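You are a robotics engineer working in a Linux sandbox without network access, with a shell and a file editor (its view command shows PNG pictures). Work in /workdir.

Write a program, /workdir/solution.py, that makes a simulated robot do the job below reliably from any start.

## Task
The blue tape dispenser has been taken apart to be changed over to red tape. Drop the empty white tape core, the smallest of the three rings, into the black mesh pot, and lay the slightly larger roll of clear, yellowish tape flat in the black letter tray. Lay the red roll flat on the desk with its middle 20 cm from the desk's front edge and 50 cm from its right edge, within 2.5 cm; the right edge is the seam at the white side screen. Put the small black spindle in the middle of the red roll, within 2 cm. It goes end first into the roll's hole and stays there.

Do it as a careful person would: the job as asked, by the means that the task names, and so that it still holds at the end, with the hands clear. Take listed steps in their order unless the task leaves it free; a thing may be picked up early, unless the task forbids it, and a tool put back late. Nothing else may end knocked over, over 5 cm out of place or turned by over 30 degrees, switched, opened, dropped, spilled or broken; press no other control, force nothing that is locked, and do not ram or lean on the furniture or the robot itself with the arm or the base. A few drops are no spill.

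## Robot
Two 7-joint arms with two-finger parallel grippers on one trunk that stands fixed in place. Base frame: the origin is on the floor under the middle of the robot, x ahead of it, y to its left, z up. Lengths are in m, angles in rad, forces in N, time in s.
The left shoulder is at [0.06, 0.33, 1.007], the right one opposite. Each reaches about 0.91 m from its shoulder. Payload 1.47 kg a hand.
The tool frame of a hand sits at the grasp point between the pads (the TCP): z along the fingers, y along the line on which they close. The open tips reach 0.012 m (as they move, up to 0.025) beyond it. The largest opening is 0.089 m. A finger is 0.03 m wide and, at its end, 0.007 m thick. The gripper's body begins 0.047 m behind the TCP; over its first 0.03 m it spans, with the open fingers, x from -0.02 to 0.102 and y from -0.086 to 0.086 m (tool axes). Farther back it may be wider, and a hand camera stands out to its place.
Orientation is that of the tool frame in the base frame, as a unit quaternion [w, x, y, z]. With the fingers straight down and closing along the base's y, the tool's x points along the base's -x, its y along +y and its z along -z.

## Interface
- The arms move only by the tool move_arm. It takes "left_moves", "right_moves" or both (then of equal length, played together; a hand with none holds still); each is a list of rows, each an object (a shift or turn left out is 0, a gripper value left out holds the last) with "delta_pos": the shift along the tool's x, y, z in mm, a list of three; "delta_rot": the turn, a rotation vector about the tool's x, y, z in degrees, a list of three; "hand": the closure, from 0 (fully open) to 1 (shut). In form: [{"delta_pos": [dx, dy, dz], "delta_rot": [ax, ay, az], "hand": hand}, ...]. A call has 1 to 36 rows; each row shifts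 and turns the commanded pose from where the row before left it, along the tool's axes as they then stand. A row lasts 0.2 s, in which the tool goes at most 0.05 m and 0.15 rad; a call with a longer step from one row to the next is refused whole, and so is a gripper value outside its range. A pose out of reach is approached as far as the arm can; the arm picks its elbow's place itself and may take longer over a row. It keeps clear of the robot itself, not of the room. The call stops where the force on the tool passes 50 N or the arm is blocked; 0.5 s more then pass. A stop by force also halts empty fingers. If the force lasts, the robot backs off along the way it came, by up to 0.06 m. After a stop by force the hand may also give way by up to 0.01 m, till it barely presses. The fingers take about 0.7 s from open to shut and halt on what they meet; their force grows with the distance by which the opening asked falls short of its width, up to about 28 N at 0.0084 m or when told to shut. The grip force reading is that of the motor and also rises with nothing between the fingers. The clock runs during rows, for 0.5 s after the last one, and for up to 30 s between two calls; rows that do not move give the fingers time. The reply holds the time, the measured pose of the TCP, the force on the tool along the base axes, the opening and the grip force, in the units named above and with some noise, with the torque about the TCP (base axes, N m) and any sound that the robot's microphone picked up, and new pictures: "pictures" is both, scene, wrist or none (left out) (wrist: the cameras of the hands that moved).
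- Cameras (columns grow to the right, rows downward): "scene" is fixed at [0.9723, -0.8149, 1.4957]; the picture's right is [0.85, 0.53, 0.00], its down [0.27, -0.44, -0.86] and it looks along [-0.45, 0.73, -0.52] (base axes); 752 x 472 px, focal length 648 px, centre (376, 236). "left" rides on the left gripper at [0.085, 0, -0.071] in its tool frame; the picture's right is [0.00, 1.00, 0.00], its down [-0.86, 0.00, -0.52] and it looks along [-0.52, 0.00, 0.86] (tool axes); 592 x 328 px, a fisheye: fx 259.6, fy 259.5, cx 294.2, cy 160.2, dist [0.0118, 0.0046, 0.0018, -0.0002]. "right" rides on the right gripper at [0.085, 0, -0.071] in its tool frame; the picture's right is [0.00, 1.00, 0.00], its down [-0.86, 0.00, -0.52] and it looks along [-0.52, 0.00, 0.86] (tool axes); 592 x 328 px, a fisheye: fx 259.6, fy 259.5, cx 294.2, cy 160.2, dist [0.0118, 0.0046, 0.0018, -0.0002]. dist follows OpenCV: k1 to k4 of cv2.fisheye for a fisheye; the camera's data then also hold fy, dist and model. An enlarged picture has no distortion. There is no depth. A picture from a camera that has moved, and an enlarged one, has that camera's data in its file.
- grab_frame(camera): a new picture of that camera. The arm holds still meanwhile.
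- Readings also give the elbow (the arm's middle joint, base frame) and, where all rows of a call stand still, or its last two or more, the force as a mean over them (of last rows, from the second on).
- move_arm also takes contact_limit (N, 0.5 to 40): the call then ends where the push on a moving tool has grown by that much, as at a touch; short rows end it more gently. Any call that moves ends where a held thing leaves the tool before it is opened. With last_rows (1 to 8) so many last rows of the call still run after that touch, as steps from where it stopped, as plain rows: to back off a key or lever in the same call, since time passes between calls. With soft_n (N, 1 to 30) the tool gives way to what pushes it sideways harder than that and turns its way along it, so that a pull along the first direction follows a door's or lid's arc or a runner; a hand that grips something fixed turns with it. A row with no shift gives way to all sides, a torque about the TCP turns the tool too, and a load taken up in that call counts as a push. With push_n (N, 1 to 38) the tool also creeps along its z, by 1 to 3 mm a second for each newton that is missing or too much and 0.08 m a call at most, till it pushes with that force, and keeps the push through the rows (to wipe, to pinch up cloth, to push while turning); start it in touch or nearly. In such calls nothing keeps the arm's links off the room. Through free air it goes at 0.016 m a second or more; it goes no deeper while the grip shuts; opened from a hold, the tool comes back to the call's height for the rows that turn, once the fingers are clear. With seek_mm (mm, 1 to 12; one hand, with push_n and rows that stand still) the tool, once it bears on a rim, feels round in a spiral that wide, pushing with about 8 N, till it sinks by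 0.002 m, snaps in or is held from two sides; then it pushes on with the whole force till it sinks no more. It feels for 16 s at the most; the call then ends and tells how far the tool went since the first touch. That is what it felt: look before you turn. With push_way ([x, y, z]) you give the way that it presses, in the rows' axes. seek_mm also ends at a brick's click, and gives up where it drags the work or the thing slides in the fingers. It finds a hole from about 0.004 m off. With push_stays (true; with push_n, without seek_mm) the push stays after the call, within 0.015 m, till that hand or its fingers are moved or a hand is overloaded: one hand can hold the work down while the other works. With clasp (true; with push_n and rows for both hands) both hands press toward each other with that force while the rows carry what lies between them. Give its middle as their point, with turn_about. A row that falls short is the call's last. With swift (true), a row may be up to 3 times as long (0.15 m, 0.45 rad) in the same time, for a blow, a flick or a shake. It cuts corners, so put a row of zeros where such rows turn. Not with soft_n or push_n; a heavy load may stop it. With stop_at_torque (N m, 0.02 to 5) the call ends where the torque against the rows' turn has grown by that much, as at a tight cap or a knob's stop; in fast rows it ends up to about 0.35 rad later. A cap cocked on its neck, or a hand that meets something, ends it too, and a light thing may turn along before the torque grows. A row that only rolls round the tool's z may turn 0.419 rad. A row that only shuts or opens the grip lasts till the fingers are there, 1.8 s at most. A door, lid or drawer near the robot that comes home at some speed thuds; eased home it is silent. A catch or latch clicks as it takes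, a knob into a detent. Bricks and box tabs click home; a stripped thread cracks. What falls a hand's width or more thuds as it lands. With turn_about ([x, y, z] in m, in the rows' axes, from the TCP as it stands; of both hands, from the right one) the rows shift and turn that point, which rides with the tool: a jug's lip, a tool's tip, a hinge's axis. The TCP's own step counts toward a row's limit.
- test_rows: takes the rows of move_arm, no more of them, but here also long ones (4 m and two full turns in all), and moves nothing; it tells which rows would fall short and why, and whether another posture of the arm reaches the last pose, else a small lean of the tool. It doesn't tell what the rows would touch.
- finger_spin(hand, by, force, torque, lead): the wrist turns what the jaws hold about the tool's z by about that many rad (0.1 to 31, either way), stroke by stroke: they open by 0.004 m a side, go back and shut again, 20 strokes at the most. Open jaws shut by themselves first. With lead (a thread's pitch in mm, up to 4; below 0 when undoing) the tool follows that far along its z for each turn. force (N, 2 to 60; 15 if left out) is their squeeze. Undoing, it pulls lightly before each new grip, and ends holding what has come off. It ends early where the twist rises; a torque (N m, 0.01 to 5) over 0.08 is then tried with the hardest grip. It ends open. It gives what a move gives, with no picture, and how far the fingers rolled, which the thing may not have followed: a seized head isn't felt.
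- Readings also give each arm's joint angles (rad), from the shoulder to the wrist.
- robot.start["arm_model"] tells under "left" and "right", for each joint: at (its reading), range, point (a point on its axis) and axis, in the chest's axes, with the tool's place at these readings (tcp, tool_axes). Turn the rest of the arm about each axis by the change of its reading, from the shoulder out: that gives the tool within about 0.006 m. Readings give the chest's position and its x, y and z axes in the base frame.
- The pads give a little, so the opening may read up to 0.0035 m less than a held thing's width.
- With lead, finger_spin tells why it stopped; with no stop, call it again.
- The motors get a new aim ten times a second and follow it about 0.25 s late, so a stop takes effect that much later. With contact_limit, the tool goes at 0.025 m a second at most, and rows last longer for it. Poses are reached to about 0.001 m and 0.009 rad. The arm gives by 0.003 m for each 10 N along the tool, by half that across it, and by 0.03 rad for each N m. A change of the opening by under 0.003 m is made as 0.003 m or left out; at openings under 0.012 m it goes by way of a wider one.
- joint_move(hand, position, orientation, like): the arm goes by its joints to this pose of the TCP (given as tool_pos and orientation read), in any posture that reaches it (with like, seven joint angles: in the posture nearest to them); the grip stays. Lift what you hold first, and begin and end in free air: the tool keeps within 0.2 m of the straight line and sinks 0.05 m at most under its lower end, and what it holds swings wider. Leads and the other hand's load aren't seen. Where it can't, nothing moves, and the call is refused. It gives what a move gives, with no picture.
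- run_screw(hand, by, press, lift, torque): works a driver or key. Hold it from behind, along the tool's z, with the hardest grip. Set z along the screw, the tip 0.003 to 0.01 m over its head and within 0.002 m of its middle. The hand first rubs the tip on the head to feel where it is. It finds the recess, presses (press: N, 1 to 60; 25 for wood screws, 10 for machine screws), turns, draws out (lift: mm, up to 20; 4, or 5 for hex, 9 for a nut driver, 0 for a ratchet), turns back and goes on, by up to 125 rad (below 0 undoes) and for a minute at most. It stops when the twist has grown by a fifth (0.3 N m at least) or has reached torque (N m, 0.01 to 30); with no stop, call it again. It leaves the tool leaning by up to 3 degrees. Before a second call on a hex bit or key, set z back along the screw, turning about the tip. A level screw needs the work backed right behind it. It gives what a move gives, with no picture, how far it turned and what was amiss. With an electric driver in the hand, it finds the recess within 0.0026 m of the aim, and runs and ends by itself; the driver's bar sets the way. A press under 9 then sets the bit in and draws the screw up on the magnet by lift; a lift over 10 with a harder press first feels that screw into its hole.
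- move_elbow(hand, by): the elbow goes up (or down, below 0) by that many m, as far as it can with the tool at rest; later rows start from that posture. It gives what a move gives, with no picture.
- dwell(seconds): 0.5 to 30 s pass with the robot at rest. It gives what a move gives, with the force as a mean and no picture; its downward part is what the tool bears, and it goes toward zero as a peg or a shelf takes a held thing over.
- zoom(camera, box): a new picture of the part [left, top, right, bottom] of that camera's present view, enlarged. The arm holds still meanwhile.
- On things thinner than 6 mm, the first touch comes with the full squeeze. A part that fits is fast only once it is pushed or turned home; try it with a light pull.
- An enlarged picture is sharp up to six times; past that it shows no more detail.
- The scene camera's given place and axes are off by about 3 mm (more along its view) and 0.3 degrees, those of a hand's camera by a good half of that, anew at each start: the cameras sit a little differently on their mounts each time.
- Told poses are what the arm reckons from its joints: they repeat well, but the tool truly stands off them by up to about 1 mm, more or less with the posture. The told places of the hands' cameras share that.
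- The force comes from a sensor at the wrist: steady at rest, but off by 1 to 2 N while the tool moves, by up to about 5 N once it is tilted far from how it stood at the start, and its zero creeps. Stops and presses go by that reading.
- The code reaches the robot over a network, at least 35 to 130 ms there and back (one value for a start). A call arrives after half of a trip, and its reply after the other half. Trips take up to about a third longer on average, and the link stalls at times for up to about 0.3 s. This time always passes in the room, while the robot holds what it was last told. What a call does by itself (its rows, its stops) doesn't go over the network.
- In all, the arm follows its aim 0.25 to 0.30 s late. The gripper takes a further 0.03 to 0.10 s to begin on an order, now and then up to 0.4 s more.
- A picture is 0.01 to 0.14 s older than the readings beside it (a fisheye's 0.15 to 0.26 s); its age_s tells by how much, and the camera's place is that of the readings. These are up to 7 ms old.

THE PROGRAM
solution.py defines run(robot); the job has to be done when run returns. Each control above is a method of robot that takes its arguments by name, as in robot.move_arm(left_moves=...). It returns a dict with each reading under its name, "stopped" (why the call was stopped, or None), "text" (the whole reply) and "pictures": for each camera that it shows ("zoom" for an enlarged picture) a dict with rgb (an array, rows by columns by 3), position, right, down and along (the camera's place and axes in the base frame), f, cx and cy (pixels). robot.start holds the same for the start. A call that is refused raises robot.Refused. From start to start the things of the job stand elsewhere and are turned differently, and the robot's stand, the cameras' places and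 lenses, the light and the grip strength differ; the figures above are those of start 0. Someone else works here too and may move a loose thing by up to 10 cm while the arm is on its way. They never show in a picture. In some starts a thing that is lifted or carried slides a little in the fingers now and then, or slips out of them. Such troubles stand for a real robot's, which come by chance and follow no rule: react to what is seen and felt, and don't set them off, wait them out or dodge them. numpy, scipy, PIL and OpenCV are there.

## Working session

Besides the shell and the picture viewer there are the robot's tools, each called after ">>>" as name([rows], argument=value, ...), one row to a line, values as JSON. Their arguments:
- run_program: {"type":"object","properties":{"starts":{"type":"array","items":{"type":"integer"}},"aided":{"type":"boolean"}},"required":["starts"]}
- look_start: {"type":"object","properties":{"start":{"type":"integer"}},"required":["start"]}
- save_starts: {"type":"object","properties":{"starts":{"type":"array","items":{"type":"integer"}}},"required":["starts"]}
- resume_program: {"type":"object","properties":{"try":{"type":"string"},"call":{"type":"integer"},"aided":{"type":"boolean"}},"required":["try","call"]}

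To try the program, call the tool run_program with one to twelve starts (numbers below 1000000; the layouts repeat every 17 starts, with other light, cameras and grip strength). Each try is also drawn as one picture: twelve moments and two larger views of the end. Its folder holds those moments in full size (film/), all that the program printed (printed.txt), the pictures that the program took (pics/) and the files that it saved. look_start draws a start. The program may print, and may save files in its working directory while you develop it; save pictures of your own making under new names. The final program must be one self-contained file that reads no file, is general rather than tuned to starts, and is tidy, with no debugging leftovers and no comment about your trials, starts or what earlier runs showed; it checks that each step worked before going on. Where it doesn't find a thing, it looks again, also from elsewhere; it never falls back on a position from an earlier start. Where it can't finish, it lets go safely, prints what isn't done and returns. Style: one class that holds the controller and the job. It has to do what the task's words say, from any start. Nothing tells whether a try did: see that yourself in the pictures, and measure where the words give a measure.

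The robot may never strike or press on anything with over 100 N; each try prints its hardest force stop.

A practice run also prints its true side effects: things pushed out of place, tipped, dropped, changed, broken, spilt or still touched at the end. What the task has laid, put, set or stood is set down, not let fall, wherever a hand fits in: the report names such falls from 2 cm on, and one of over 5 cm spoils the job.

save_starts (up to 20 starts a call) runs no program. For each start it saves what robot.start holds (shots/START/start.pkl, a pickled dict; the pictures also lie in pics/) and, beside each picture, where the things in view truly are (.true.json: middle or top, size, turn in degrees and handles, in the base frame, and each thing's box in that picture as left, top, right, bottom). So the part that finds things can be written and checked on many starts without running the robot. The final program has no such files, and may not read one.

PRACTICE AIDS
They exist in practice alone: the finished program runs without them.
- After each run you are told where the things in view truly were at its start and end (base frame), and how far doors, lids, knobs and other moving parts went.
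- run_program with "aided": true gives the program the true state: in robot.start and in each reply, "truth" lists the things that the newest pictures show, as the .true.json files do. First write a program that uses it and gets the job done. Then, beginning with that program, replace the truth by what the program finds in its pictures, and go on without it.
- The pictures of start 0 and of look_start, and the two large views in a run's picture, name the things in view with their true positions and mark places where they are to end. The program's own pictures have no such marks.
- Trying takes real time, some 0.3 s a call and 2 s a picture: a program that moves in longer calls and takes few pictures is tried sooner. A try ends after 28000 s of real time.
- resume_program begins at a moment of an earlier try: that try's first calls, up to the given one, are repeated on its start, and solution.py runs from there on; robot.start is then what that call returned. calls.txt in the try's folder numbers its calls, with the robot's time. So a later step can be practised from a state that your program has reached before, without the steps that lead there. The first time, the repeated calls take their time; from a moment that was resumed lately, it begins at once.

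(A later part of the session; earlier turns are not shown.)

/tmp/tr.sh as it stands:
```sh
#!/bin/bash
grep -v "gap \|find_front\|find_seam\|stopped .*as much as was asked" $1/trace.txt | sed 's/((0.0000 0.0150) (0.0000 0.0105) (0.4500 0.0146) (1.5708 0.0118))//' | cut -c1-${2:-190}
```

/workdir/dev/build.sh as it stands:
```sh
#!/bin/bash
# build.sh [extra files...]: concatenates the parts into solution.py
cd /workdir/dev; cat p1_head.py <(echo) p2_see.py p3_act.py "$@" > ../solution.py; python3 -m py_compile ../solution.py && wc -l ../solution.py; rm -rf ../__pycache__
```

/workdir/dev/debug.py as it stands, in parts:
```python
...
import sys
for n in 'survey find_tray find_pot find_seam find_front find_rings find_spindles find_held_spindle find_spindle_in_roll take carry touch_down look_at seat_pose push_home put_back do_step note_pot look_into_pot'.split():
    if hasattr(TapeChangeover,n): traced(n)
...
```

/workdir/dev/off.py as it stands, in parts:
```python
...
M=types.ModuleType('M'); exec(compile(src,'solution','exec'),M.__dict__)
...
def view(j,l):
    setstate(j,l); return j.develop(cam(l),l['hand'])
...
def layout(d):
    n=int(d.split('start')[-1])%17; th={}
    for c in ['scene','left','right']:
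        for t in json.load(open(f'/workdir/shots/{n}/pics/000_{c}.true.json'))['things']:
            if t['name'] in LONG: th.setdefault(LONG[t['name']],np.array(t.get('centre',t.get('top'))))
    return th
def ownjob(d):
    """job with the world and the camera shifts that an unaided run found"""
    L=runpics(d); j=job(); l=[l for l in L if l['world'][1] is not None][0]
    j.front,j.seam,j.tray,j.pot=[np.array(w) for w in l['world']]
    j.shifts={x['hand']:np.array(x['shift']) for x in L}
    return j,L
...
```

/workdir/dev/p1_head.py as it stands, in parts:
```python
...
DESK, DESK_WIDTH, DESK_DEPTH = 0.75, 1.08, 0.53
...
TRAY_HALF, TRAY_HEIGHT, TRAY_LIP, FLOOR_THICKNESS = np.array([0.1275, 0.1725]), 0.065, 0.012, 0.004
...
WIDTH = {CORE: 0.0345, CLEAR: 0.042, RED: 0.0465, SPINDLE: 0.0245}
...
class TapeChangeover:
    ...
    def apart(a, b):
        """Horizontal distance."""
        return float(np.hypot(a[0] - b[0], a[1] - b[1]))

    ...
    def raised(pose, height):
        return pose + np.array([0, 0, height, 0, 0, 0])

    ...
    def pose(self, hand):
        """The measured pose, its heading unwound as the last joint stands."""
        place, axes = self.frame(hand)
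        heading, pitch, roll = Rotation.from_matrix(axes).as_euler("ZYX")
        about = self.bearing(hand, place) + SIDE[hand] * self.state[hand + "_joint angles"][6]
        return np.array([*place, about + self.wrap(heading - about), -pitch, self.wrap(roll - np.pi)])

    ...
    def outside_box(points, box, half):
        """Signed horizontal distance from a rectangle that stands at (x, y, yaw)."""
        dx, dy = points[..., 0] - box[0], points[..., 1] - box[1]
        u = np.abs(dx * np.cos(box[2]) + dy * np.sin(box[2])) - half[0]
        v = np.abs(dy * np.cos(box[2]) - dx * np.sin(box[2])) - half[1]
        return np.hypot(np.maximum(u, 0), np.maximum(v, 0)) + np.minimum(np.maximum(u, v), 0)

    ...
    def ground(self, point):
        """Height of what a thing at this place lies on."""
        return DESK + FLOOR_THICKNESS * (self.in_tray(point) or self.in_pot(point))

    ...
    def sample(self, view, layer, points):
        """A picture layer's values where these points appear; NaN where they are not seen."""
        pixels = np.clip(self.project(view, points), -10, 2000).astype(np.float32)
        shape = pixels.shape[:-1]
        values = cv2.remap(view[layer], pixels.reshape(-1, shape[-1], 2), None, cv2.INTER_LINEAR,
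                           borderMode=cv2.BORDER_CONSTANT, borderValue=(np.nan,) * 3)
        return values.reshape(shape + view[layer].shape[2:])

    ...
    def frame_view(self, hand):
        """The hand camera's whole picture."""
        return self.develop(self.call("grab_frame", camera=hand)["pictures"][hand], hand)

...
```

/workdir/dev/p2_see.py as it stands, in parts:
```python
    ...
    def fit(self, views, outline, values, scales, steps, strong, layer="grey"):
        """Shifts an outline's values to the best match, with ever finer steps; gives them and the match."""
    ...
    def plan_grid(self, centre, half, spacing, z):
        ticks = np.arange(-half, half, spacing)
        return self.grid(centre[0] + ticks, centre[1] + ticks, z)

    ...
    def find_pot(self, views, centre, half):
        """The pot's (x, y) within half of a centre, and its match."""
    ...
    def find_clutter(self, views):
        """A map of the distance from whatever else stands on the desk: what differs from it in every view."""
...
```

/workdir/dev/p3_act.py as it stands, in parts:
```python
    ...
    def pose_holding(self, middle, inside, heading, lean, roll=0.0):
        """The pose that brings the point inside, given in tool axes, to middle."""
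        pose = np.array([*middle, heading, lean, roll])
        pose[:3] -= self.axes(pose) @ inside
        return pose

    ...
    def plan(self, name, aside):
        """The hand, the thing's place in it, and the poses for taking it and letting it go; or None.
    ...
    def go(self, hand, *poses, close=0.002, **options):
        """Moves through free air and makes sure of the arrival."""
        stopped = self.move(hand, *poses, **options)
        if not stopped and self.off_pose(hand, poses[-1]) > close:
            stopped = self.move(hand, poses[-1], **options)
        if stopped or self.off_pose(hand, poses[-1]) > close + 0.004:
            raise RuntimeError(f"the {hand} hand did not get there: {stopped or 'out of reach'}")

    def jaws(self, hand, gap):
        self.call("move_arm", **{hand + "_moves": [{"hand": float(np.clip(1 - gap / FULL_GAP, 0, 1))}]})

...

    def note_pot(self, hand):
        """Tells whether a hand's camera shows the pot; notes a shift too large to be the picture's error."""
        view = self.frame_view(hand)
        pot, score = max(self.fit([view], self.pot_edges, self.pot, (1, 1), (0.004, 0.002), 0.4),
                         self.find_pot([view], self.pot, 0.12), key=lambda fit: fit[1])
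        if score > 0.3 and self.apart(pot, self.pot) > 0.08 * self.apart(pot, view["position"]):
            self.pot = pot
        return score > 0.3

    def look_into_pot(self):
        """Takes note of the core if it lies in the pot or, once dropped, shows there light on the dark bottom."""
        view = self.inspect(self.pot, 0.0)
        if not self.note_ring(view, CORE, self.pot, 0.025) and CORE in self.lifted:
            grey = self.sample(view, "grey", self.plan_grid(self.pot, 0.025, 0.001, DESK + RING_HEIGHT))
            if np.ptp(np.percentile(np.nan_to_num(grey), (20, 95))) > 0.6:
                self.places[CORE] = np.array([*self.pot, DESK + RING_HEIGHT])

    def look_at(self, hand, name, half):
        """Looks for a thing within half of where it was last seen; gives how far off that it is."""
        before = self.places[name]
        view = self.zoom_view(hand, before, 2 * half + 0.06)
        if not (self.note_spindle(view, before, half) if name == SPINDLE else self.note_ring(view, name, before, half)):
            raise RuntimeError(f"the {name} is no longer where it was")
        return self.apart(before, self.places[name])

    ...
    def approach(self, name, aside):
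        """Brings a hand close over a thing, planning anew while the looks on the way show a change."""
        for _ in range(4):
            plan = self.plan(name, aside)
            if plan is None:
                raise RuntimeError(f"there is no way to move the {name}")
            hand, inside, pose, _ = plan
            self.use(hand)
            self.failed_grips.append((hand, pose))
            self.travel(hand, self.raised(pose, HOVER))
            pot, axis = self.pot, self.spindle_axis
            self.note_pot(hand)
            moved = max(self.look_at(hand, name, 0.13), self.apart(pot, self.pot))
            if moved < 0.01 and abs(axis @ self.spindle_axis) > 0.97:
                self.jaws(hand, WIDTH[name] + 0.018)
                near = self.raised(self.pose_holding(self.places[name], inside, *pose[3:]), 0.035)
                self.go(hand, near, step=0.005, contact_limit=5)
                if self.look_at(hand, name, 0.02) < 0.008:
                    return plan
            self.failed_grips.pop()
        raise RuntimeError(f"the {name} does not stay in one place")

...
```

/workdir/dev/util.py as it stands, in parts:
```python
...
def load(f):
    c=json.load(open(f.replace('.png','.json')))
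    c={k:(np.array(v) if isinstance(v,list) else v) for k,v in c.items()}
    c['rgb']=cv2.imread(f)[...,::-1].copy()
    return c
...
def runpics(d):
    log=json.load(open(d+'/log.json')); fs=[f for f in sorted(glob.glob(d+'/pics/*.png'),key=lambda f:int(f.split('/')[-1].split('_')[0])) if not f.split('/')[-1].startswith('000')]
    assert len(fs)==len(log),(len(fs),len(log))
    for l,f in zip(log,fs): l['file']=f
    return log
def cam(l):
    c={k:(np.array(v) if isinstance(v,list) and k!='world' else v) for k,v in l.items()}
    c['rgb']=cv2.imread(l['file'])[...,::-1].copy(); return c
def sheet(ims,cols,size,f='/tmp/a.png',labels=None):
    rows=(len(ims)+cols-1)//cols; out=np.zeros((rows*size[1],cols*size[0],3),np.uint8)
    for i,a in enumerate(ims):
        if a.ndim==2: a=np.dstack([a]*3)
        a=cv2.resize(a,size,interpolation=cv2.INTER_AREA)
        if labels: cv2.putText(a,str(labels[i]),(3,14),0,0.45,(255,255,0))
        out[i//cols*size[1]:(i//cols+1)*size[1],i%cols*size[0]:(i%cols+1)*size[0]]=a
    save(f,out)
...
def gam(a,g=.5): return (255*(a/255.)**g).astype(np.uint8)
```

>>> run_program(starts=[3010,3011,3012,3013,3014,3015,3016,3017], aided=true)

```text
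start 3010: the program ran to its end; ended at 354 s after 197 calls; force stops 0; side effects: none; picture: runs/016_start3010/film.png
truly, at the start (base frame, m): empty tape core middle [0.637, -0.012, 0.756], turned -167.0 degrees; pen pot middle [0.477, 0.254, 0.799], turned 171.0 degrees; clear tape roll middle [0.801, -0.122, 0.756], turned -90.0 degrees; letter tray middle [0.539, -0.343, 0.782], turned 20.0 degrees; red marking tape middle [0.727, 0.137, 0.756], turned -128.0 degrees; middle desk top [0.69, 0.03, 0.75], turned -90.0 degrees; tape spindle middle [0.523, 0.178, 0.765], turned 48.0 degrees
truly, at the end (base frame, m): empty tape core middle [0.475, 0.259, 0.76], turned -143.0 degrees; pen pot middle [0.477, 0.257, 0.799], turned 171.0 degrees; clear tape roll middle [0.539, -0.341, 0.76], turned -107.0 degrees; letter tray middle [0.539, -0.343, 0.782], turned 20.0 degrees; red marking tape middle [0.601, -0.011, 0.756], turned -144.0 degrees; middle desk top [0.69, 0.03, 0.75], turned -90.0 degrees; tape spindle middle [0.601, -0.011, 0.766], turned 35.0 degrees; stapler arm middle [0.531, -0.701, 0.791], turned to -0.0 degrees (shut 0.0, open 9.0); eraser middle [0.54, 0.43, 0.756], turned -90.0 degrees; tape end middle [0.516, -0.332, 0.76], slid to 0.0 (shut 0.0, open 0.09); stapler middle [0.53, -0.7, 0.766], turned -20.0 degrees
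truly, parts that move: stapler arm turns from 0 (shut) to 9 (open) degrees: -0 at the start, -0 to -0 on the way, -0 at the end; front right aerial turns from 0 (shut) to -75 (open) degrees: -16.2 at the start, -16.2 to -16.2 on the way, -16.2 at the end; wi-fi button slides from 0 (shut) to 2 (open) mm: -0 at the start, -0 to -0 on the way, -0 at the end; pairing button slides from 0 (shut) to 2 (open) mm: -0 at the start, -0 to -0 on the way, -0 at the end; router power button slides from 0 (shut) to 2 (open) mm: -0 at the start, -0 to -0 on the way, -0 at the end; right aerial turns from 0 (shut) to -75 (open) degrees: -5.1 at the start, -5.1 to -5.1 on the way, -5.1 at the end; front left aerial turns from 0 (shut) to 75 (open) degrees: 63.7 at the start, 63.7 to 63.7 on the way, 63.7 at the end; tape end slides from 0 (shut) to 90 (open) mm: 0 at the start, 0 to 0 on the way, 0 at the end
mode ('tip', 'spindle', 0.6, (0, 0))
Trouble: the spindle is not in the hand.
All four steps are done.

start 3011: the program ran to its end; ended at 370 s after 221 calls; force stops 0; side effects: none; picture: runs/016_start3011/film.png
truly, at the start (base frame, m): empty tape core middle [0.696, -0.011, 0.756], turned 91.0 degrees; pen pot middle [0.598, 0.441, 0.799], turned -67.0 degrees; clear tape roll middle [0.751, -0.072, 0.756], turned -90.0 degrees; letter tray middle [0.458, -0.238, 0.782], turned 4.0 degrees; red marking tape middle [0.558, 0.21, 0.756], turned 141.0 degrees; middle desk top [0.64, 0.08, 0.75], turned -90.0 degrees; tape spindle middle [0.621, 0.103, 0.765], turned -16.0 degrees; eraser middle [0.49, 0.48, 0.756], turned -90.0 degrees
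truly, at the end (base frame, m): empty tape core middle [0.599, 0.442, 0.76], turned 111.0 degrees; pen pot middle [0.598, 0.441, 0.799], turned -67.0 degrees; clear tape roll middle [0.457, -0.236, 0.76], turned -82.0 degrees; letter tray middle [0.458, -0.238, 0.782], turned 4.0 degrees; red marking tape middle [0.553, 0.044, 0.756], turned 124.0 degrees; middle desk top [0.64, 0.08, 0.75], turned -90.0 degrees; tape spindle middle [0.553, 0.044, 0.765], turned -44.0 degrees; stapler arm middle [0.481, -0.65, 0.791], turned to -0.0 degrees (shut 0.0, open 9.0); eraser middle [0.49, 0.48, 0.756], turned -90.0 degrees; stapler middle [0.48, -0.65, 0.766], turned -20.0 degrees; highlighter middle [0.64, -0.65, 0.759], turned -10.0 degrees
truly, parts that move: stapler arm turns from 0 (shut) to 9 (open) degrees: -0 at the start, -0 to -0 on the way, -0 at the end; front right aerial turns from 0 (shut) to -75 (open) degrees: -16.2 at the start, -16.2 to -16.2 on the way, -16.2 at the end; pairing button slides from 0 (shut) to 2 (open) mm: -0 at the start, -0 to -0 on the way, -0 at the end; wi-fi button slides from 0 (shut) to 2 (open) mm: -0 at the start, -0 to -0 on the way, -0 at the end; right aerial turns from 0 (shut) to -75 (open) degrees: -5.1 at the start, -5.1 to -5.1 on the way, -5.1 at the end; router power button slides from 0 (shut) to 2 (open) mm: -0 at the start, -0 to -0 on the way, -0 at the end; left aerial turns from 0 (shut) to -75 (open) degrees: -11.8 at the start, -11.8 to -11.8 on the way, -11.8 at the end; cable flap turns from 0 (shut) to 100 (open) degrees: 27 at the start, 27 to 27 on the way, 27 at the end
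mode ('drop', 'clear', 0.6, 0.0)
Trouble: the clear roll is not to be seen.
Trouble: the clear roll is not in the hand.
All four steps are done.

start 3012: the program ran to its end; ended at 349 s after 190 calls; force stops 0; side effects: none; picture: runs/016_start3012/film.png
truly, at the start (base frame, m): empty tape core middle [0.728, 0.085, 0.756], turned -21.0 degrees; pen pot middle [0.686, 0.48, 0.799], turned -129.0 degrees; clear tape roll middle [0.801, -0.022, 0.756], turned -90.0 degrees; letter tray middle [0.537, -0.161, 0.782], turned -16.0 degrees; red marking tape middle [0.682, 0.384, 0.756], turned -2.0 degrees; middle desk top [0.69, 0.13, 0.75], turned -90.0 degrees; tape spindle middle [0.497, 0.125, 0.765], turned 119.0 degrees
truly, at the end (base frame, m): empty tape core middle [0.684, 0.478, 0.76], turned -11.0 degrees; pen pot middle [0.686, 0.48, 0.799], turned -129.0 degrees; clear tape roll middle [0.537, -0.162, 0.76], turned -85.0 degrees; letter tray middle [0.537, -0.161, 0.782], turned -16.0 degrees; red marking tape middle [0.598, 0.088, 0.756], turned -110.0 degrees; middle desk top [0.69, 0.13, 0.75], turned -90.0 degrees; tape spindle middle [0.598, 0.088, 0.765], turned 101.0 degrees; stapler arm middle [0.531, -0.601, 0.791], turned to -0.0 degrees (shut 0.0, open 9.0); eraser middle [0.54, 0.53, 0.756], turned -90.0 degrees; stapler middle [0.53, -0.6, 0.766], turned -20.0 degrees
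truly, parts that move: stapler arm turns from 0 (shut) to 9 (open) degrees: -0 at the start, -0 to -0 on the way, -0 at the end; front right aerial turns from 0 (shut) to -75 (open) degrees: -16.2 at the start, -16.2 to -16.2 on the way, -16.2 at the end; pairing button slides from 0 (shut) to 2 (open) mm: -0 at the start, -0 to -0 on the way, -0 at the end; wi-fi button slides from 0 (shut) to 2 (open) mm: -0 at the start, -0 to -0 on the way, -0 at the end; right aerial turns from 0 (shut) to -75 (open) degrees: -5.1 at the start, -5.1 to -5.1 on the way, -5.1 at the end; router power button slides from 0 (shut) to 2 (open) mm: -0 at the start, -0 to -0 on the way, -0 at the end; tape end slides from 0 (shut) to 90 (open) mm: 0 at the start, 0 to 0 on the way, 0 at the end; cable flap turns from 0 (shut) to 100 (open) degrees: 27 at the start, 27 to 27 on the way, 27 at the end
mode ('drop', 'clear', 1.0, 0.0)
Trouble: the clear roll is not in the hand.
All four steps are done.

start 3013: the program ran to its end; ended at 425 s after 235 calls; force stops 0; side effects: none; picture: runs/016_start3013/film.png
truly, at the start (base frame, m): empty tape core middle [0.654, 0.096, 0.756], turned 98.0 degrees; pen pot middle [0.715, 0.454, 0.799], turned 45.0 degrees; clear tape roll middle [0.801, -0.072, 0.756], turned -90.0 degrees; letter tray middle [0.585, -0.286, 0.782], turned 81.0 degrees; red marking tape middle [0.509, -0.018, 0.756], turned 179.0 degrees; middle desk top [0.69, 0.08, 0.75], turned -90.0 degrees; tape spindle middle [0.47, 0.1, 0.765], turned 17.0 degrees
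truly, at the end (base frame, m): empty tape core middle [0.716, 0.452, 0.76], turned 125.0 degrees; pen pot middle [0.715, 0.454, 0.799], turned 45.0 degrees; clear tape roll middle [0.586, -0.287, 0.76], turned -158.0 degrees; letter tray middle [0.585, -0.286, 0.782], turned 81.0 degrees; red marking tape middle [0.602, 0.041, 0.756], turned -171.0 degrees; middle desk top [0.69, 0.08, 0.75], turned -90.0 degrees; tape spindle middle [0.602, 0.041, 0.765], turned 28.0 degrees; stapler arm middle [0.531, -0.651, 0.791], turned to -0.0 degrees (shut 0.0, open 9.0); eraser middle [0.54, 0.48, 0.756], turned -90.0 degrees; stapler middle [0.53, -0.65, 0.766], turned -20.0 degrees
truly, parts that move: stapler arm turns from 0 (shut) to 9 (open) degrees: -0 at the start, -0 to -0 on the way, -0 at the end; front right aerial turns from 0 (shut) to -75 (open) degrees: -16.2 at the start, -16.2 to -16.2 on the way, -16.2 at the end; pairing button slides from 0 (shut) to 2 (open) mm: -0 at the start, -0 to -0 on the way, -0 at the end; wi-fi button slides from 0 (shut) to 2 (open) mm: -0 at the start, -0 to -0 on the way, -0 at the end; router power button slides from 0 (shut) to 2 (open) mm: -0 at the start, -0 to -0 on the way, -0 at the end; right aerial turns from 0 (shut) to -75 (open) degrees: -5.1 at the start, -5.1 to -5.1 on the way, -5.1 at the end; cable flap turns from 0 (shut) to 100 (open) degrees: 27 at the start, 27 to 27 on the way, 27 at the end; tape end slides from 0 (shut) to 90 (open) mm: 0 at the start, 0 to 0 on the way, -0 at the end
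mode ('drop', 'clear', 0.35, 0.0)
Trouble: the clear roll is not in the hand.
Trouble: the clear roll is not in the hand.
All four steps are done.

start 3014: the program ran to its end; ended at 332 s after 203 calls; force stops 0; side effects: none; picture: runs/016_start3014/film.png
truly, at the start (base frame, m): empty tape core middle [0.51, 0.15, 0.756], turned 137.0 degrees; pen pot middle [0.491, 0.25, 0.799], turned 126.0 degrees; clear tape roll middle [0.801, -0.072, 0.756], turned -90.0 degrees; letter tray middle [0.548, -0.308, 0.782], turned 155.0 degrees; red marking tape middle [0.475, -0.014, 0.756], turned 111.0 degrees; middle desk top [0.69, 0.08, 0.75], turned -90.0 degrees; tape spindle middle [0.616, -0.064, 0.765], turned 35.0 degrees
truly, at the end (base frame, m): empty tape core middle [0.564, 0.211, 0.76], turned 134.0 degrees; pen pot middle [0.573, 0.222, 0.799], turned 127.0 degrees; clear tape roll middle [0.549, -0.307, 0.76], turned -106.0 degrees; letter tray middle [0.548, -0.308, 0.782], turned 155.0 degrees; red marking tape middle [0.599, 0.042, 0.756], turned 114.0 degrees; middle desk top [0.69, 0.08, 0.75], turned -90.0 degrees; tape spindle middle [0.6, 0.042, 0.765], turned 33.0 degrees; stapler arm middle [0.531, -0.651, 0.791], turned to -0.0 degrees (shut 0.0, open 9.0); eraser middle [0.54, 0.48, 0.756], turned -90.0 degrees; stapler middle [0.53, -0.65, 0.766], turned -20.0 degrees
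truly, parts that move: stapler arm turns from 0 (shut) to 9 (open) degrees: -0 at the start, -0 to -0 on the way, -0 at the end; front right aerial turns from 0 (shut) to -75 (open) degrees: -16.2 at the start, -16.2 to -16.2 on the way, -16.2 at the end; pairing button slides from 0 (shut) to 2 (open) mm: -0 at the start, -0 to -0 on the way, -0 at the end; wi-fi button slides from 0 (shut) to 2 (open) mm: -0 at the start, -0 to -0 on the way, -0 at the end; router power button slides from 0 (shut) to 2 (open) mm: -0 at the start, -0 to -0 on the way, -0 at the end; right aerial turns from 0 (shut) to -75 (open) degrees: -5.1 at the start, -5.1 to -5.1 on the way, -5.1 at the end; tape end slides from 0 (shut) to 90 (open) mm: 0 at the start, 0 to 0 on the way, 0 at the end; cable flap turns from 0 (shut) to 100 (open) degrees: 27 at the start, 27 to 27 on the way, 27 at the end
mode ('drop', 'core', 0.7, 0.0)
Trouble: the left hand did not get there: stopped in row 23 (left hand): the force on the tool changed by as much as was asked; the commanded pose now lies on the row's line, as far along as the tool got.
Trouble: the core is not in the hand.
All four steps are done.

start 3015: the program ran to its end; ended at 334 s after 191 calls; force stops 0; side effects: none; picture: runs/016_start3015/film.png
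truly, at the start (base frame, m): empty tape core middle [0.452, -0.001, 0.756], turned -4.0 degrees; pen pot middle [0.751, 0.505, 0.799], turned 15.0 degrees; clear tape roll middle [0.801, -0.072, 0.756], turned -90.0 degrees; letter tray middle [0.567, -0.313, 0.782], turned -80.0 degrees; red marking tape middle [0.704, 0.023, 0.756], turned 103.0 degrees; middle desk top [0.69, 0.08, 0.75], turned -90.0 degrees; tape spindle middle [0.689, 0.127, 0.765], turned -72.0 degrees
truly, at the end (base frame, m): empty tape core middle [0.752, 0.506, 0.76], turned -50.0 degrees; pen pot middle [0.751, 0.505, 0.799], turned 15.0 degrees; clear tape roll middle [0.566, -0.313, 0.76], turned -97.0 degrees; letter tray middle [0.567, -0.313, 0.782], turned -80.0 degrees; red marking tape middle [0.603, 0.038, 0.756], turned 100.0 degrees; middle desk top [0.69, 0.08, 0.75], turned -90.0 degrees; tape spindle middle [0.603, 0.038, 0.765], turned -93.0 degrees; stapler arm middle [0.531, -0.651, 0.791], turned to -0.0 degrees (shut 0.0, open 9.0); eraser middle [0.54, 0.48, 0.756], turned -90.0 degrees; stapler middle [0.53, -0.65, 0.766], turned -20.0 degrees
truly, parts that move: stapler arm turns from 0 (shut) to 9 (open) degrees: -0 at the start, -0 to -0 on the way, -0 at the end; front right aerial turns from 0 (shut) to -75 (open) degrees: -16.2 at the start, -16.2 to -16.2 on the way, -16.2 at the end; pairing button slides from 0 (shut) to 2 (open) mm: -0 at the start, -0 to -0 on the way, -0 at the end; wi-fi button slides from 0 (shut) to 2 (open) mm: -0 at the start, -0 to -0 on the way, -0 at the end; router power button slides from 0 (shut) to 2 (open) mm: -0 at the start, -0 to -0 on the way, -0 at the end; right aerial turns from 0 (shut) to -75 (open) degrees: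 -5.1 at the start, -5.1 to -5.1 on the way, -5.1 at the end; cable flap turns from 0 (shut) to 100 (open) degrees: 27 at the start, 27 to 27 on the way, 27 at the end; tape end slides from 0 (shut) to 90 (open) mm: 0 at the start, 0 to 0 on the way, -0 at the end
mode ('drop', 'core', 0.93, 0.0)
Trouble: the core is not in the hand.
All four steps are done.

start 3016: the program ran to its end; ended at 550 s after 380 calls; force stops 0; side effects: none; picture: runs/016_start3016/film.png
truly, at the start (base frame, m): empty tape core middle [0.503, -0.067, 0.756], turned -167.0 degrees; pen pot middle [0.665, 0.16, 0.799], turned 150.0 degrees; clear tape roll middle [0.801, -0.122, 0.756], turned -90.0 degrees; letter tray middle [0.64, -0.3, 0.782], turned -90.0 degrees; red marking tape middle [0.538, 0.183, 0.756], turned 2.0 degrees; middle desk top [0.69, 0.03, 0.75], turned -90.0 degrees; tape spindle middle [0.738, -0.025, 0.765], turned -133.0 degrees; eraser middle [0.54, 0.43, 0.756], turned -90.0 degrees
truly, at the end (base frame, m): empty tape core middle [0.664, 0.158, 0.76], turned -151.0 degrees; pen pot middle [0.665, 0.16, 0.799], turned 150.0 degrees; clear tape roll middle [0.771, -0.146, 0.756], turned 88.0 degrees; letter tray middle [0.64, -0.3, 0.782], turned -90.0 degrees; red marking tape middle [0.538, 0.183, 0.756], turned 2.0 degrees; middle desk top [0.69, 0.03, 0.75], turned -90.0 degrees; tape spindle middle [0.738, -0.025, 0.765], turned -133.0 degrees; eraser middle [0.54, 0.43, 0.756], turned -90.0 degrees; stapler arm middle [0.531, -0.701, 0.791], turned to -0.0 degrees (shut 0.0, open 9.0); stapler middle [0.53, -0.7, 0.766], turned -20.0 degrees
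truly, parts that move: stapler arm turns from 0 (shut) to 9 (open) degrees: -0 at the start, -0 to -0 on the way, -0 at the end; front right aerial turns from 0 (shut) to -75 (open) degrees: -16.2 at the start, -16.2 to -16.2 on the way, -16.2 at the end; wi-fi button slides from 0 (shut) to 2 (open) mm: -0 at the start, -0 to -0 on the way, -0 at the end; pairing button slides from 0 (shut) to 2 (open) mm: -0 at the start, -0 to -0 on the way, -0 at the end; router power button slides from 0 (shut) to 2 (open) mm: -0 at the start, -0 to -0 on the way, -0 at the end; right aerial turns from 0 (shut) to -75 (open) degrees: -5.1 at the start, -5.1 to -5.1 on the way, -5.1 at the end; cable flap turns from 0 (shut) to 100 (open) degrees: 27 at the start, 27 to 27 on the way, 27 at the end; tape end slides from 0 (shut) to 90 (open) mm: 0 at the start, 0 to 0 on the way, 0 at the end
mode ('drop', 'clear', 0.2, 0.0)
Trouble: the clear roll is not in the hand.
Trouble: there is no way to move the clear roll.
Trouble: there is no way to move the clear roll.
Trouble: there is no way to move the clear roll.
Trouble: there is no way to move the clear roll.
Trouble: there is no way to move the clear roll.
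Trouble: there is no way to move the clear roll.
Trouble: there is no way to move the clear roll.
Trouble: there is no way to move the clear roll.
Trouble: there is no way to move the clear roll.
Trouble: there is no way to move the clear roll.
Trouble: there is no way to move the clear roll.
Not done: lay the clear roll in the tray; lay the red roll in its place; put the spindle into the red roll.

start 3017: the program ran to its end; ended at 336 s after 194 calls; force stops 0; side effects: none; picture: runs/016_start3017/film.png
truly, at the start (base frame, m): empty tape core middle [0.55, 0.026, 0.756], turned -112.0 degrees; pen pot middle [0.443, 0.292, 0.799], turned 41.0 degrees; clear tape roll middle [0.801, -0.072, 0.756], turned -90.0 degrees; letter tray middle [0.57, -0.247, 0.782], turned -177.0 degrees; red marking tape middle [0.554, 0.398, 0.756], turned -7.0 degrees; middle desk top [0.69, 0.08, 0.75], turned -90.0 degrees; tape spindle middle [0.646, 0.254, 0.765], turned 161.0 degrees; eraser middle [0.54, 0.48, 0.756], turned -90.0 degrees
truly, at the end (base frame, m): empty tape core middle [0.443, 0.292, 0.76], turned -87.0 degrees; pen pot middle [0.443, 0.292, 0.799], turned 41.0 degrees; clear tape roll middle [0.571, -0.245, 0.76], turned -100.0 degrees; letter tray middle [0.57, -0.247, 0.782], turned -177.0 degrees; red marking tape middle [0.6, 0.04, 0.756], turned -28.0 degrees; middle desk top [0.69, 0.08, 0.75], turned -90.0 degrees; tape spindle middle [0.6, 0.04, 0.765], turned 149.0 degrees; stapler arm middle [0.531, -0.65, 0.791], turned to -0.0 degrees (shut 0.0, open 9.0); eraser middle [0.54, 0.48, 0.756], turned -90.0 degrees; stapler middle [0.53, -0.65, 0.766], turned -20.0 degrees
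truly, parts that move: stapler arm turns from 0 (shut) to 9 (open) degrees: -0 at the start, -0 to -0 on the way, -0 at the end; front right aerial turns from 0 (shut) to -75 (open) degrees: -16.2 at the start, -16.2 to -16.2 on the way, -16.2 at the end; pairing button slides from 0 (shut) to 2 (open) mm: -0 at the start, -0 to -0 on the way, -0 at the end; wi-fi button slides from 0 (shut) to 2 (open) mm: -0 at the start, -0 to -0 on the way, -0 at the end; router power button slides from 0 (shut) to 2 (open) mm: -0 at the start, -0 to -0 on the way, -0 at the end; right aerial turns from 0 (shut) to -75 (open) degrees: -5.1 at the start, -5.1 to -5.1 on the way, -5.1 at the end; cable flap turns from 0 (shut) to 100 (open) degrees: 27 at the start, 27 to 27 on the way, 27 at the end; socket switch turns from -9 (shut) to 9 (open) degrees: 9 at the start, 9 to 9 on the way, 9 at the end
mode ('drop', 'red', 0.5, 0.0, 0.5)
Trouble: the red roll is not in the hand.
All four steps are done.
```

```bash
cd /workdir; dev/build.sh; for d in runs/016_*; do echo $d; grep "RAISED\|FAULT\|SOUND" $d/trace.txt | grep -v "do_step RAISED" | cut -c1-110 | head -7; done
```

```text
1228 ../solution.py
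runs/016_start3010
76   SOUND heard: thud
204 FAULT tip [0.5204, 0.1894, 0.8194, -1.1902, 0.5949, 0.0009]
215 carry RAISED the spindle is not in the hand
runs/016_start3011
75   SOUND heard: thud
145 FAULT drop clear roll [0.5733, -0.171, 0.8727, 0.3589, 0.2802, 0.0043]
153 carry RAISED the clear roll is not in the hand
runs/016_start3012
76   SOUND heard: thud
110 FAULT drop clear roll [0.5333, -0.1604, 0.8741, 0.7355, 0.5569, 0.0026]
111   SOUND heard: thud
118 carry RAISED the clear roll is not in the hand
runs/016_start3013
73   SOUND heard: thud
106 FAULT drop clear roll [0.7226, -0.147, 0.8736, 0.3331, 0.4124, -0.0019]
107   SOUND heard: thud
116 carry RAISED the clear roll is not in the hand
187 take RAISED the clear roll is not in the hand
runs/016_start3014
51 take RAISED the left hand did not get there: stopped in row 23 (left hand): the force on the tool changed b
112 FAULT drop core [0.5512, 0.2009, 0.9273, 0.1435, 0.2776, 0.0002]
112   SOUND heard: thud
116 carry RAISED the core is not in the hand
runs/016_start3015
67 FAULT drop core [0.7243, 0.4615, 0.9273, -0.7009, 0.2781, -0.0009]
68   SOUND heard: thud
73 carry RAISED the core is not in the hand
runs/016_start3016
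72   SOUND heard: thud
103 FAULT drop clear roll [0.7614, -0.155, 0.8739, -0.776, 0.6979, 0.0031]
113 carry RAISED the clear roll is not in the hand
158 take RAISED there is no way to move the clear roll
198 take RAISED there is no way to move the clear roll
240 take RAISED there is no way to move the clear roll
280 take RAISED there is no way to move the clear roll
runs/016_start3017
72   SOUND heard: thud
151 FAULT drop red roll [0.5773, 0.2194, 0.8147, 0.8385, 0.4988, -0.0033]
159 carry RAISED the red roll is not in the hand
```

```bash
cd /workdir; python3 - <<'E'
import sys; sys.path.insert(0,'/workdir/dev')
from off import *
np.set_printoptions(precision=3)
for d in('runs/016_start3014','runs/014_start3014'):
    L=runpics(d); last=None
    for i,l in enumerate(L):
        p=l['truth'].get('pot',{}).get('centre')
        if p!=last or (d[5:8]=='016' and 15<i<22): print(d[5:],i+1,l['n'],round(l['t'],1),l['tag'],p,np.array(l['tool']))
        last=p
E
/tmp/tr.sh runs/016_start3014 170 | sed -n 1,14p; sed -n 28,40p runs/016_start3014/calls.txt | cut -c1-150; /tmp/tr.sh runs/012_start2011 170 | sed -n 1,14p
```

```text
016_start3014 1 3 5.8 frame_view/survey [0.491, 0.25, 0.799] [0.427 0.5   1.033]
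016_start3014 17 28 34.5 zoom_view/inspect [0.491, 0.25, 0.799] [ 0.693 -0.063  1.033]
016_start3014 18 32 44.4 frame_view/note_pot [0.491, 0.25, 0.799] [0.51  0.151 0.917]
016_start3014 19 33 44.4 zoom_view/look_at [0.491, 0.25, 0.799] [0.51  0.151 0.917]
016_start3014 20 39 56.6 frame_view/survey [0.573, 0.222, 0.799] [0.467 0.431 1.032]
016_start3014 21 40 56.6 zoom_view/survey [0.573, 0.222, 0.799] [0.467 0.431 1.032]
016_start3014 22 42 59.5 frame_view/survey [0.573, 0.222, 0.799] [0.747 0.43  1.033]
014_start3014 1 3 5.7 frame_view/survey [0.491, 0.25, 0.799] [0.428 0.501 1.032]
22 #26 p16 find_tray ([0.6502, 0.0472, 0.75] 0.5500) -> ([0.5489, -0.3064, 2.6988] 0.8751)
22 #26 p16 find_pot ([0.6502, 0.0472, 0.75] 0.6000) -> ([0.4918, 0.2518] 0.4909)
34 #28 p17 find_spindles ([0.6156, -0.0631, 0.765] 0.0300 ) -> ((0.9765 [0.6151, -0.0636, 0.765] [0.0, 0.0, 1.0]))
34 #28 p17 survey ((0.0000 0.0000)) -> None
34     {red roll:[0.4735, -0.0164, 0.756] core:[0.5107, 0.1506, 0.756] clear roll:[0.8006, -0.0711, 0.756] spindle:[0.6151, -0.0636, 0.765]} [0.0, 0.0, 1.0] {left:[-0.000
44 #32 p18 find_pot ([0.4918, 0.2518] 0.1200) -> ([0.4955, 0.2432] 0.5684)
44 #32 p18 note_pot (left) -> True
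44 #33 p19 find_rings ([0.5107, 0.1506, 0.756] 0.1300) -> ((0.9697 core [0.5118, 0.1486, 0.756]))
44 #33 p19 look_at (left core 0.1300) -> 0.0023
51 #35 p19 put_back () -> None
74 #62 p35 find_tray ([0.6502, 0.0472, 0.75] 0.5500) -> ([0.5489, -0.3063, 2.7076] 0.8212)
74 #62 p35 find_pot ([0.6502, 0.0472, 0.75] 0.6000) -> ([0.5737, 0.2225] 0.4061)
86 #64 p36 find_spindles ([0.6147, -0.0643, 0.765] 0.0300 ) -> ((0.9754 [0.6156, -0.0638, 0.765] [0.0, 0.0, 1.0]))
86 #64 p36 survey ((0.0400 -0.0700)) -> None
28 34.6 s zoom
29 40.3 s joint_move
30 42.2 s joint_move
31 44.4 s move_arm
32 44.4 s grab_frame
33 44.6 s zoom
34 46.1 s move_arm
35 51.3 s move_arm
36 53.9 s move_arm
37 55.1 s move_arm
38 56.6 s joint_move
39 56.6 s grab_frame
40 56.7 s zoom
26 #26 p16 find_tray ([0.652, 0.05, 0.75] 0.5500) -> ([0.551, -0.3097, 2.7101] 0.7268)
26 #26 p16 find_pot ([0.652, 0.05, 0.75] 0.6000) -> ([0.4913, 0.2506] 0.4720)
38 #28 p17 find_spindles ([0.6174, -0.0638, 0.765] 0.0300 (0.0000 0.4500 1.5708)) -> ((0.6525 [0.6167, -0.0637, 0.765] [0.0, 0.0, 1.0]) (0.4080 [0.6183, -0.0645, 0.7646] 
38 #28 p17 survey ((0.0000 0.0000)) -> None
38     {core:[0.51, 0.1486, 0.756] red:[0.4768, -0.0136, 0.756] clear:[0.8029, -0.0717, 0.756] spindle:[0.6167, -0.0637, 0.765]} [0.0, 0.0, 1.0] {left:[-0.0033, 0.0003, 0
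50 #32 p18 find_rings ([0.51, 0.1486, 0.756] 0.1300) -> ((0.9931 core [0.5107, 0.1484, 0.756]))
50 #32 p18 look_at (left core 0.1300) -> 0.0008
56 #35 p19 find_rings ([0.5107, 0.1484, 0.756] 0.0200) -> ((0.8691 core [0.5106, 0.1494, 0.756]))
56 #35 p19 look_at (left core 0.0200) -> 0.0009
58 #36 p19 put_back () -> None
84 #63 p35 find_tray ([0.652, 0.05, 0.75] 0.5500) -> ([0.5484, -0.3091, 2.7049] 0.7080)
84 #63 p35 find_pot ([0.652, 0.05, 0.75] 0.6000) -> ([0.5785, 0.2374] 0.3469)
94 #65 p36 find_spindles ([0.6176, -0.0629, 0.765] 0.0300 (0.0000 0.4500 1.5708)) -> ((0.6549 [0.6172, -0.0643, 0.765] [0.0, 0.0, 1.0]) (0.6548 [0.6172, -0.0643, 0.765] [
94 #65 p36 survey ((0.0400 -0.0700)) -> None
```

```bash
cd /workdir; python3 - <<'E'
import sys; sys.path.insert(0,'/workdir/dev')
from off import *
np.set_printoptions(precision=3)
n=0
for d in sorted(glob.glob('runs/00[59]_*')+glob.glob('runs/01*_*')):
    try: L=json.load(open(d+'/log.json'))
    except Exception: continue
    T=layout(d); n+=1
    for k in T:
        if k=='desk': continue
        for l in L:
            t=l.get('truth',{}).get(k); p=(t and t.get('centre')) or (l.get('places') or {}).get(k)
            if k in('pot','tray') and not t and l.get('world'): p=l['world'][3 if k=='pot' else 2]
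            if not p: continue
            dd=np.hypot(*(np.array(p[:2])-T[k][:2]))
            if dd>.027:
                g=T['desk'][:2]+[-.09,-.04]
                dest={'core':T['pot'][:2],'clear':T['tray'][:2],'red':g,'spindle':g}.get(k)
                held=np.hypot(*(np.array(p[:2])-l['tool'][:2]))<.03 and l['gap']<.05
                if not held and (dest is None or np.hypot(*(np.array(p[:2])-dest))>.03): print(d[5:],k,'t',round(l['t']),l['tag'],np.array(p[:2]),T[k][:2],round(dd,3))
                break
print(n)
E
python3 - <<'E'
import sys; sys.path.insert(0,'/workdir/dev')
from off import *
ims=[cv2.imread(f)[...,::-1] for f in sorted(glob.glob('/workdir/runs/016_start3014/film/*.png'))[:4]]
print(sorted(glob.glob('/workdir/runs/016_start3014/film/*.png'))[:4])
L=runpics('/workdir/runs/012_start2011')
sheet([gam(cam(runpics('/workdir/runs/016_start3014')[17])['rgb']),gam(cam(L[17])['rgb']),gam(cam(L[18])['rgb']),ims[2]],2,(600,340))
E
```

```text
012_start2011 core t 145 zoom_view/look_at [0.577 0.231] [0.51 0.15] 0.105
012_start2011 pot t 94 zoom_view/inspect [0.578 0.237] [0.491 0.25 ] 0.088
012_start2015 clear t 34 zoom_view/inspect [ 0.377 -0.217] [ 0.751 -0.122] 0.386
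013_start3000 spindle t 208 frame_view/survey [0.606 0.164] [0.646 0.254] 0.098
013_start3002 spindle t 214 frame_view/survey [0.635 0.149] [0.68  0.153] 0.045
013_start3007 core t 80 frame_view/survey [0.498 0.087] [0.475 0.007] 0.083
014_start3010 spindle t 295 frame_view/survey [0.574 0.082] [0.523 0.178] 0.109
014_start3011 clear t 136 frame_view/survey [ 0.576 -0.178] [ 0.751 -0.072] 0.205
014_start3011 tray t 136 frame_view/survey [ 0.429 -0.247] [ 0.458 -0.238] 0.03
014_start3012 tray t 132 frame_view/survey [ 0.13  -0.255] [ 0.537 -0.161] 0.418
014_start3013 red t 181 frame_view/survey [ 0.619 -0.001] [ 0.509 -0.018] 0.111
014_start3014 clear t 115 zoom_view/look_at [ 0.61  -0.238] [ 0.801 -0.072] 0.253
016_start3010 spindle t 227 frame_view/survey [0.575 0.113] [0.523 0.178] 0.083
016_start3011 clear t 165 frame_view/survey [ 0.524 -0.175] [ 0.751 -0.072] 0.249
016_start3013 clear t 128 frame_view/survey [ 0.733 -0.139] [ 0.801 -0.072] 0.095
016_start3014 core t 126 frame_view/survey [0.564 0.211] [0.51 0.15] 0.081
016_start3014 pot t 57 frame_view/survey [0.573 0.222] [0.491 0.25 ] 0.087
016_start3015 core t 83 frame_view/survey [0.716 0.441] [ 0.452 -0.001] 0.515
016_start3016 clear t 125 frame_view/survey [ 0.771 -0.146] [ 0.801 -0.122] 0.038
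016_start3017 red t 170 frame_view/survey [0.596 0.239] [0.554 0.398] 0.164
69
['/workdir/runs/016_start3014/film/00_0s.png', '/workdir/runs/016_start3014/film/01_19s.png', '/workdir/runs/016_start3014/film/02_46s.png', '/workdir/runs/016_start3014/film/03_69s.png']
```

View /tmp/a.png

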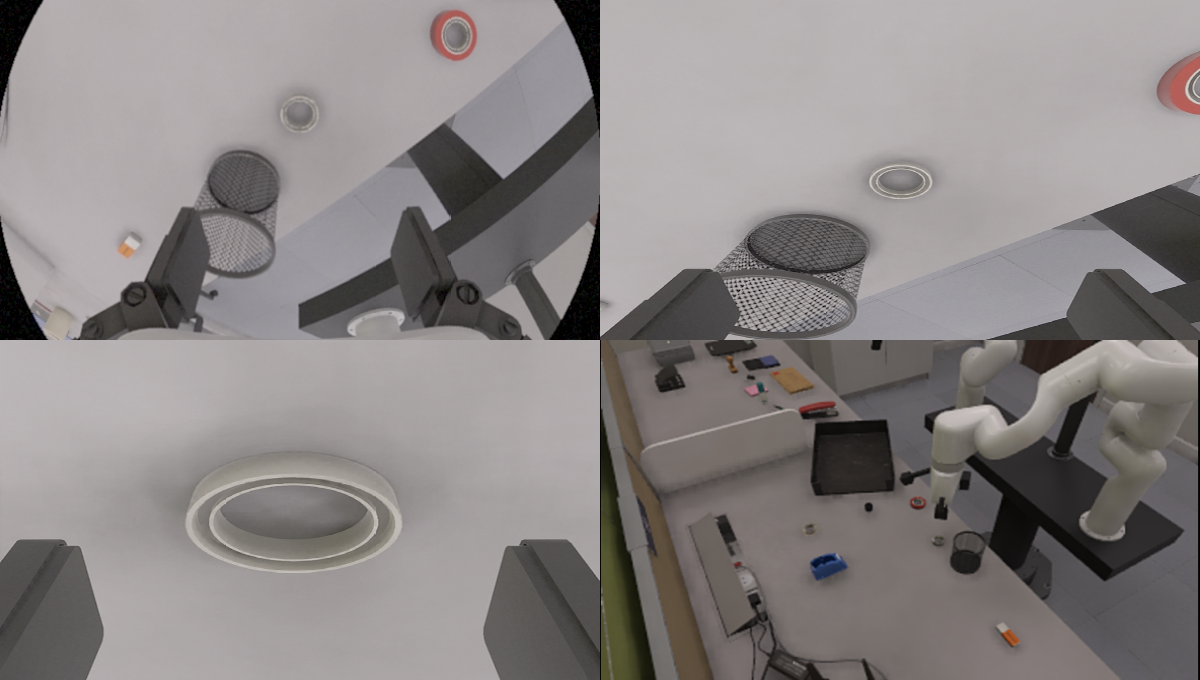

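```bash
cd /workdir; cat > /tmp/s12.py <<'E'
import sys; sys.path.insert(0,'/workdir/dev')
from off import *
ALL=[d for d in sorted(glob.glob('/workdir/runs/01[356]_*')) if d[-4:] not in('3014',)]
T_,F_=[],[]
for d in ALL:
    j,L=ownjob(d); t=layout(d)['pot']
    for i,l in enumerate(L):
        if l['tag']!='frame_view/note_pot': continue
        v=view(j,l)
        for k,(p,out) in enumerate(((t,T_),(t+[.06,-.06,0],F_))):
            g=j.sample(v,'grey',j.plan_grid(p,.025,.002,.754))
            if np.isfinite(g).mean()>.7: out.append((np.nanmedian(g),np.mean(g>-.35),j.apart(v['position'],p),int(d[-4:]),i))
T_=np.array(T_);F_=np.array(F_)
print(len(T_),np.percentile(T_[:,0],[50,90,99,100]),np.percentile(T_[:,1],[50,90,99,100])); print(T_[np.argsort(-T_[:,1])[:5]])
print(len(F_),np.percentile(F_[:,0],[0,10,25,50]),np.percentile(F_[:,1],[10,25,50]))
E
python3 /tmp/s12.py; cat > /tmp/s13.py <<'E'
import sys; sys.path.insert(0,'/workdir/dev')
from off import *
d='/workdir/runs/016_start3016'; j,L=ownjob(d)
W=[view(j,l) for l in L if l['tag']=='frame_view/survey'][8:16]
j.places={M.RED:np.array([.538,.183,.756]),M.SPINDLE:np.array([.738,-.025,.765]),M.CLEAR:np.array([.771,-.146,.756])}
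j.clutter=j.find_clutter(W); print(j.tray)
for y in np.arange(-.11,-.25,-.01):
    row=''
    for x in np.arange(.5,.86,.03):
        j.places[M.CLEAR]=np.array([x,y,0]); j.places[M.CLEAR][2]=j.ground((x,y))+.006
        row+=' w' if abs(j.outside_box(j.places[M.CLEAR],j.tray,M.TRAY_HALF)+.001)<.022 else ' o' if j.plan(M.CLEAR,False) else ' X'
    print('%.2f'%y,row,flush=True)
E
time timeout 500 python3 /tmp/s13.py
```

```text
152 [-1.13 -0.96 -0.77 -0.71] [0.   0.02 0.17 0.19]
[[  -0.74    0.19    0.01 3015.     41.  ]
 [  -0.71    0.18    0.01 3015.     40.  ]
 [  -0.79    0.16    0.08 3007.     47.  ]
 [  -0.96    0.14    0.06 3012.     47.  ]
 [  -0.84    0.14    0.08 4010.     30.  ]]
155 [-0.26 -0.08 -0.04 -0.01] [0.89 1.   1.  ]
[ 0.64 -0.3   4.71]
-0.11  o o o o o o o o o o o o
-0.12  o o o o o o o o o o o o
-0.13  o o o o o o o o o o o o
-0.14  o o o o o o o o o o X X
-0.15  o o o o o o o o X X X X
-0.16  w w w w w w w w w w w X
-0.17  w w w w w w w w w w w w
-0.18  w w w w w w w w w w w w
-0.19  w w w w w w w w w w w w
-0.20  X X o o o o o o X X w w
-0.21  X o o o o o o o o X w w
-0.22  X o o o o o o o o o w w
-0.23  X o o o o o o o o o w w
-0.24  X o o o o o o o o o w w
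-0.25  X o o o o o o o o o w w
real	0m52.214s
user	0m52.122s
sys	0m0.248s
```

```bash
cd /workdir; python3 - <<'E'
p='dev/p3_act.py'; s=open(p).read()
old=s[s.index('    def note_pot('):s.index('    def look_into_pot(')]
new='''    def note_pot(self, hand):
        """Tells whether a hand's camera shows the pot, and notes a shift that the slant of the view can't explain."""
        view = self.frame_view(hand)
        pot, score = max(self.fit([view], self.pot_edges, self.pot, (1, 1), (0.004, 0.002), 0.4),
                         self.find_pot([view], self.pot, 0.12), key=lambda fit: fit[1])
        slant = self.apart(self.pot, view["position"]) / (view["position"][2] - DESK)
        if score > 0.3 and self.apart(pot, self.pot) > 0.02 * slant:
            self.pot = pot
        bottom = self.sample(view, "grey", self.plan_grid(self.pot, 0.02, 0.002, DESK + FLOOR_THICKNESS))
        if score <= 0.3 and np.mean(bottom > -0.35) > 0.15 + 2 * np.mean(bottom <= -0.35):
            raise RuntimeError("the pot is no longer where it was")
        return score > 0.3

    def pot_stays(self, hand):
        """Looks at the pot if it may be in a hand's way; tells whether it still stands where it did."""
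        before = self.pot
        if self.apart(before, self.pose(hand)) < 0.25:
            self.note_pot(hand)
        return self.apart(before, self.pot) < 0.015

'''
s=s.replace(old,new)
old=s[s.index("            pot, axis = self.pot, self.spindle_axis"):s.index("            self.failed_grips.pop()\n        raise RuntimeError(f\"the {name} does not stay")]
new='''            axis = self.spindle_axis
            if self.pot_stays(hand) and self.look_at(hand, name, 0.13) < 0.01 and abs(axis @ self.spindle_axis) > 0.97:
                self.jaws(hand, WIDTH[name] + 0.018)
                near = self.raised(self.pose_holding(self.places[name], inside, *pose[3:]), 0.05)
                self.go(hand, near, step=0.005, contact_limit=5)
                if self.pot_stays(hand) and self.look_at(hand, name, 0.02) < 0.008:
                    return plan
'''
s=s.replace(old,new)
open(p,'w').write(s)
s=open('dev/debug.py').read()
if 'pot_stays' not in s: s=s.replace("note_pot look_into_pot","note_pot pot_stays look_into_pot"); open('dev/debug.py','w').write(s)
E
dev/build.sh debug.py;  awk 'length>120{print FILENAME": "FNR": "length}' dev/p[123]*.py; python3 -c "print([(n,n%17) for n in (5003,5020,5037,5054,5071,5088,4999,5013,5007,5001,5005,5011)])"
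```

```text
1295 ../solution.py
[(5003, 5), (5020, 5), (5037, 5), (5054, 5), (5071, 5), (5088, 5), (4999, 1), (5013, 15), (5007, 9), (5001, 3), (5005, 7), (5011, 13)]
```

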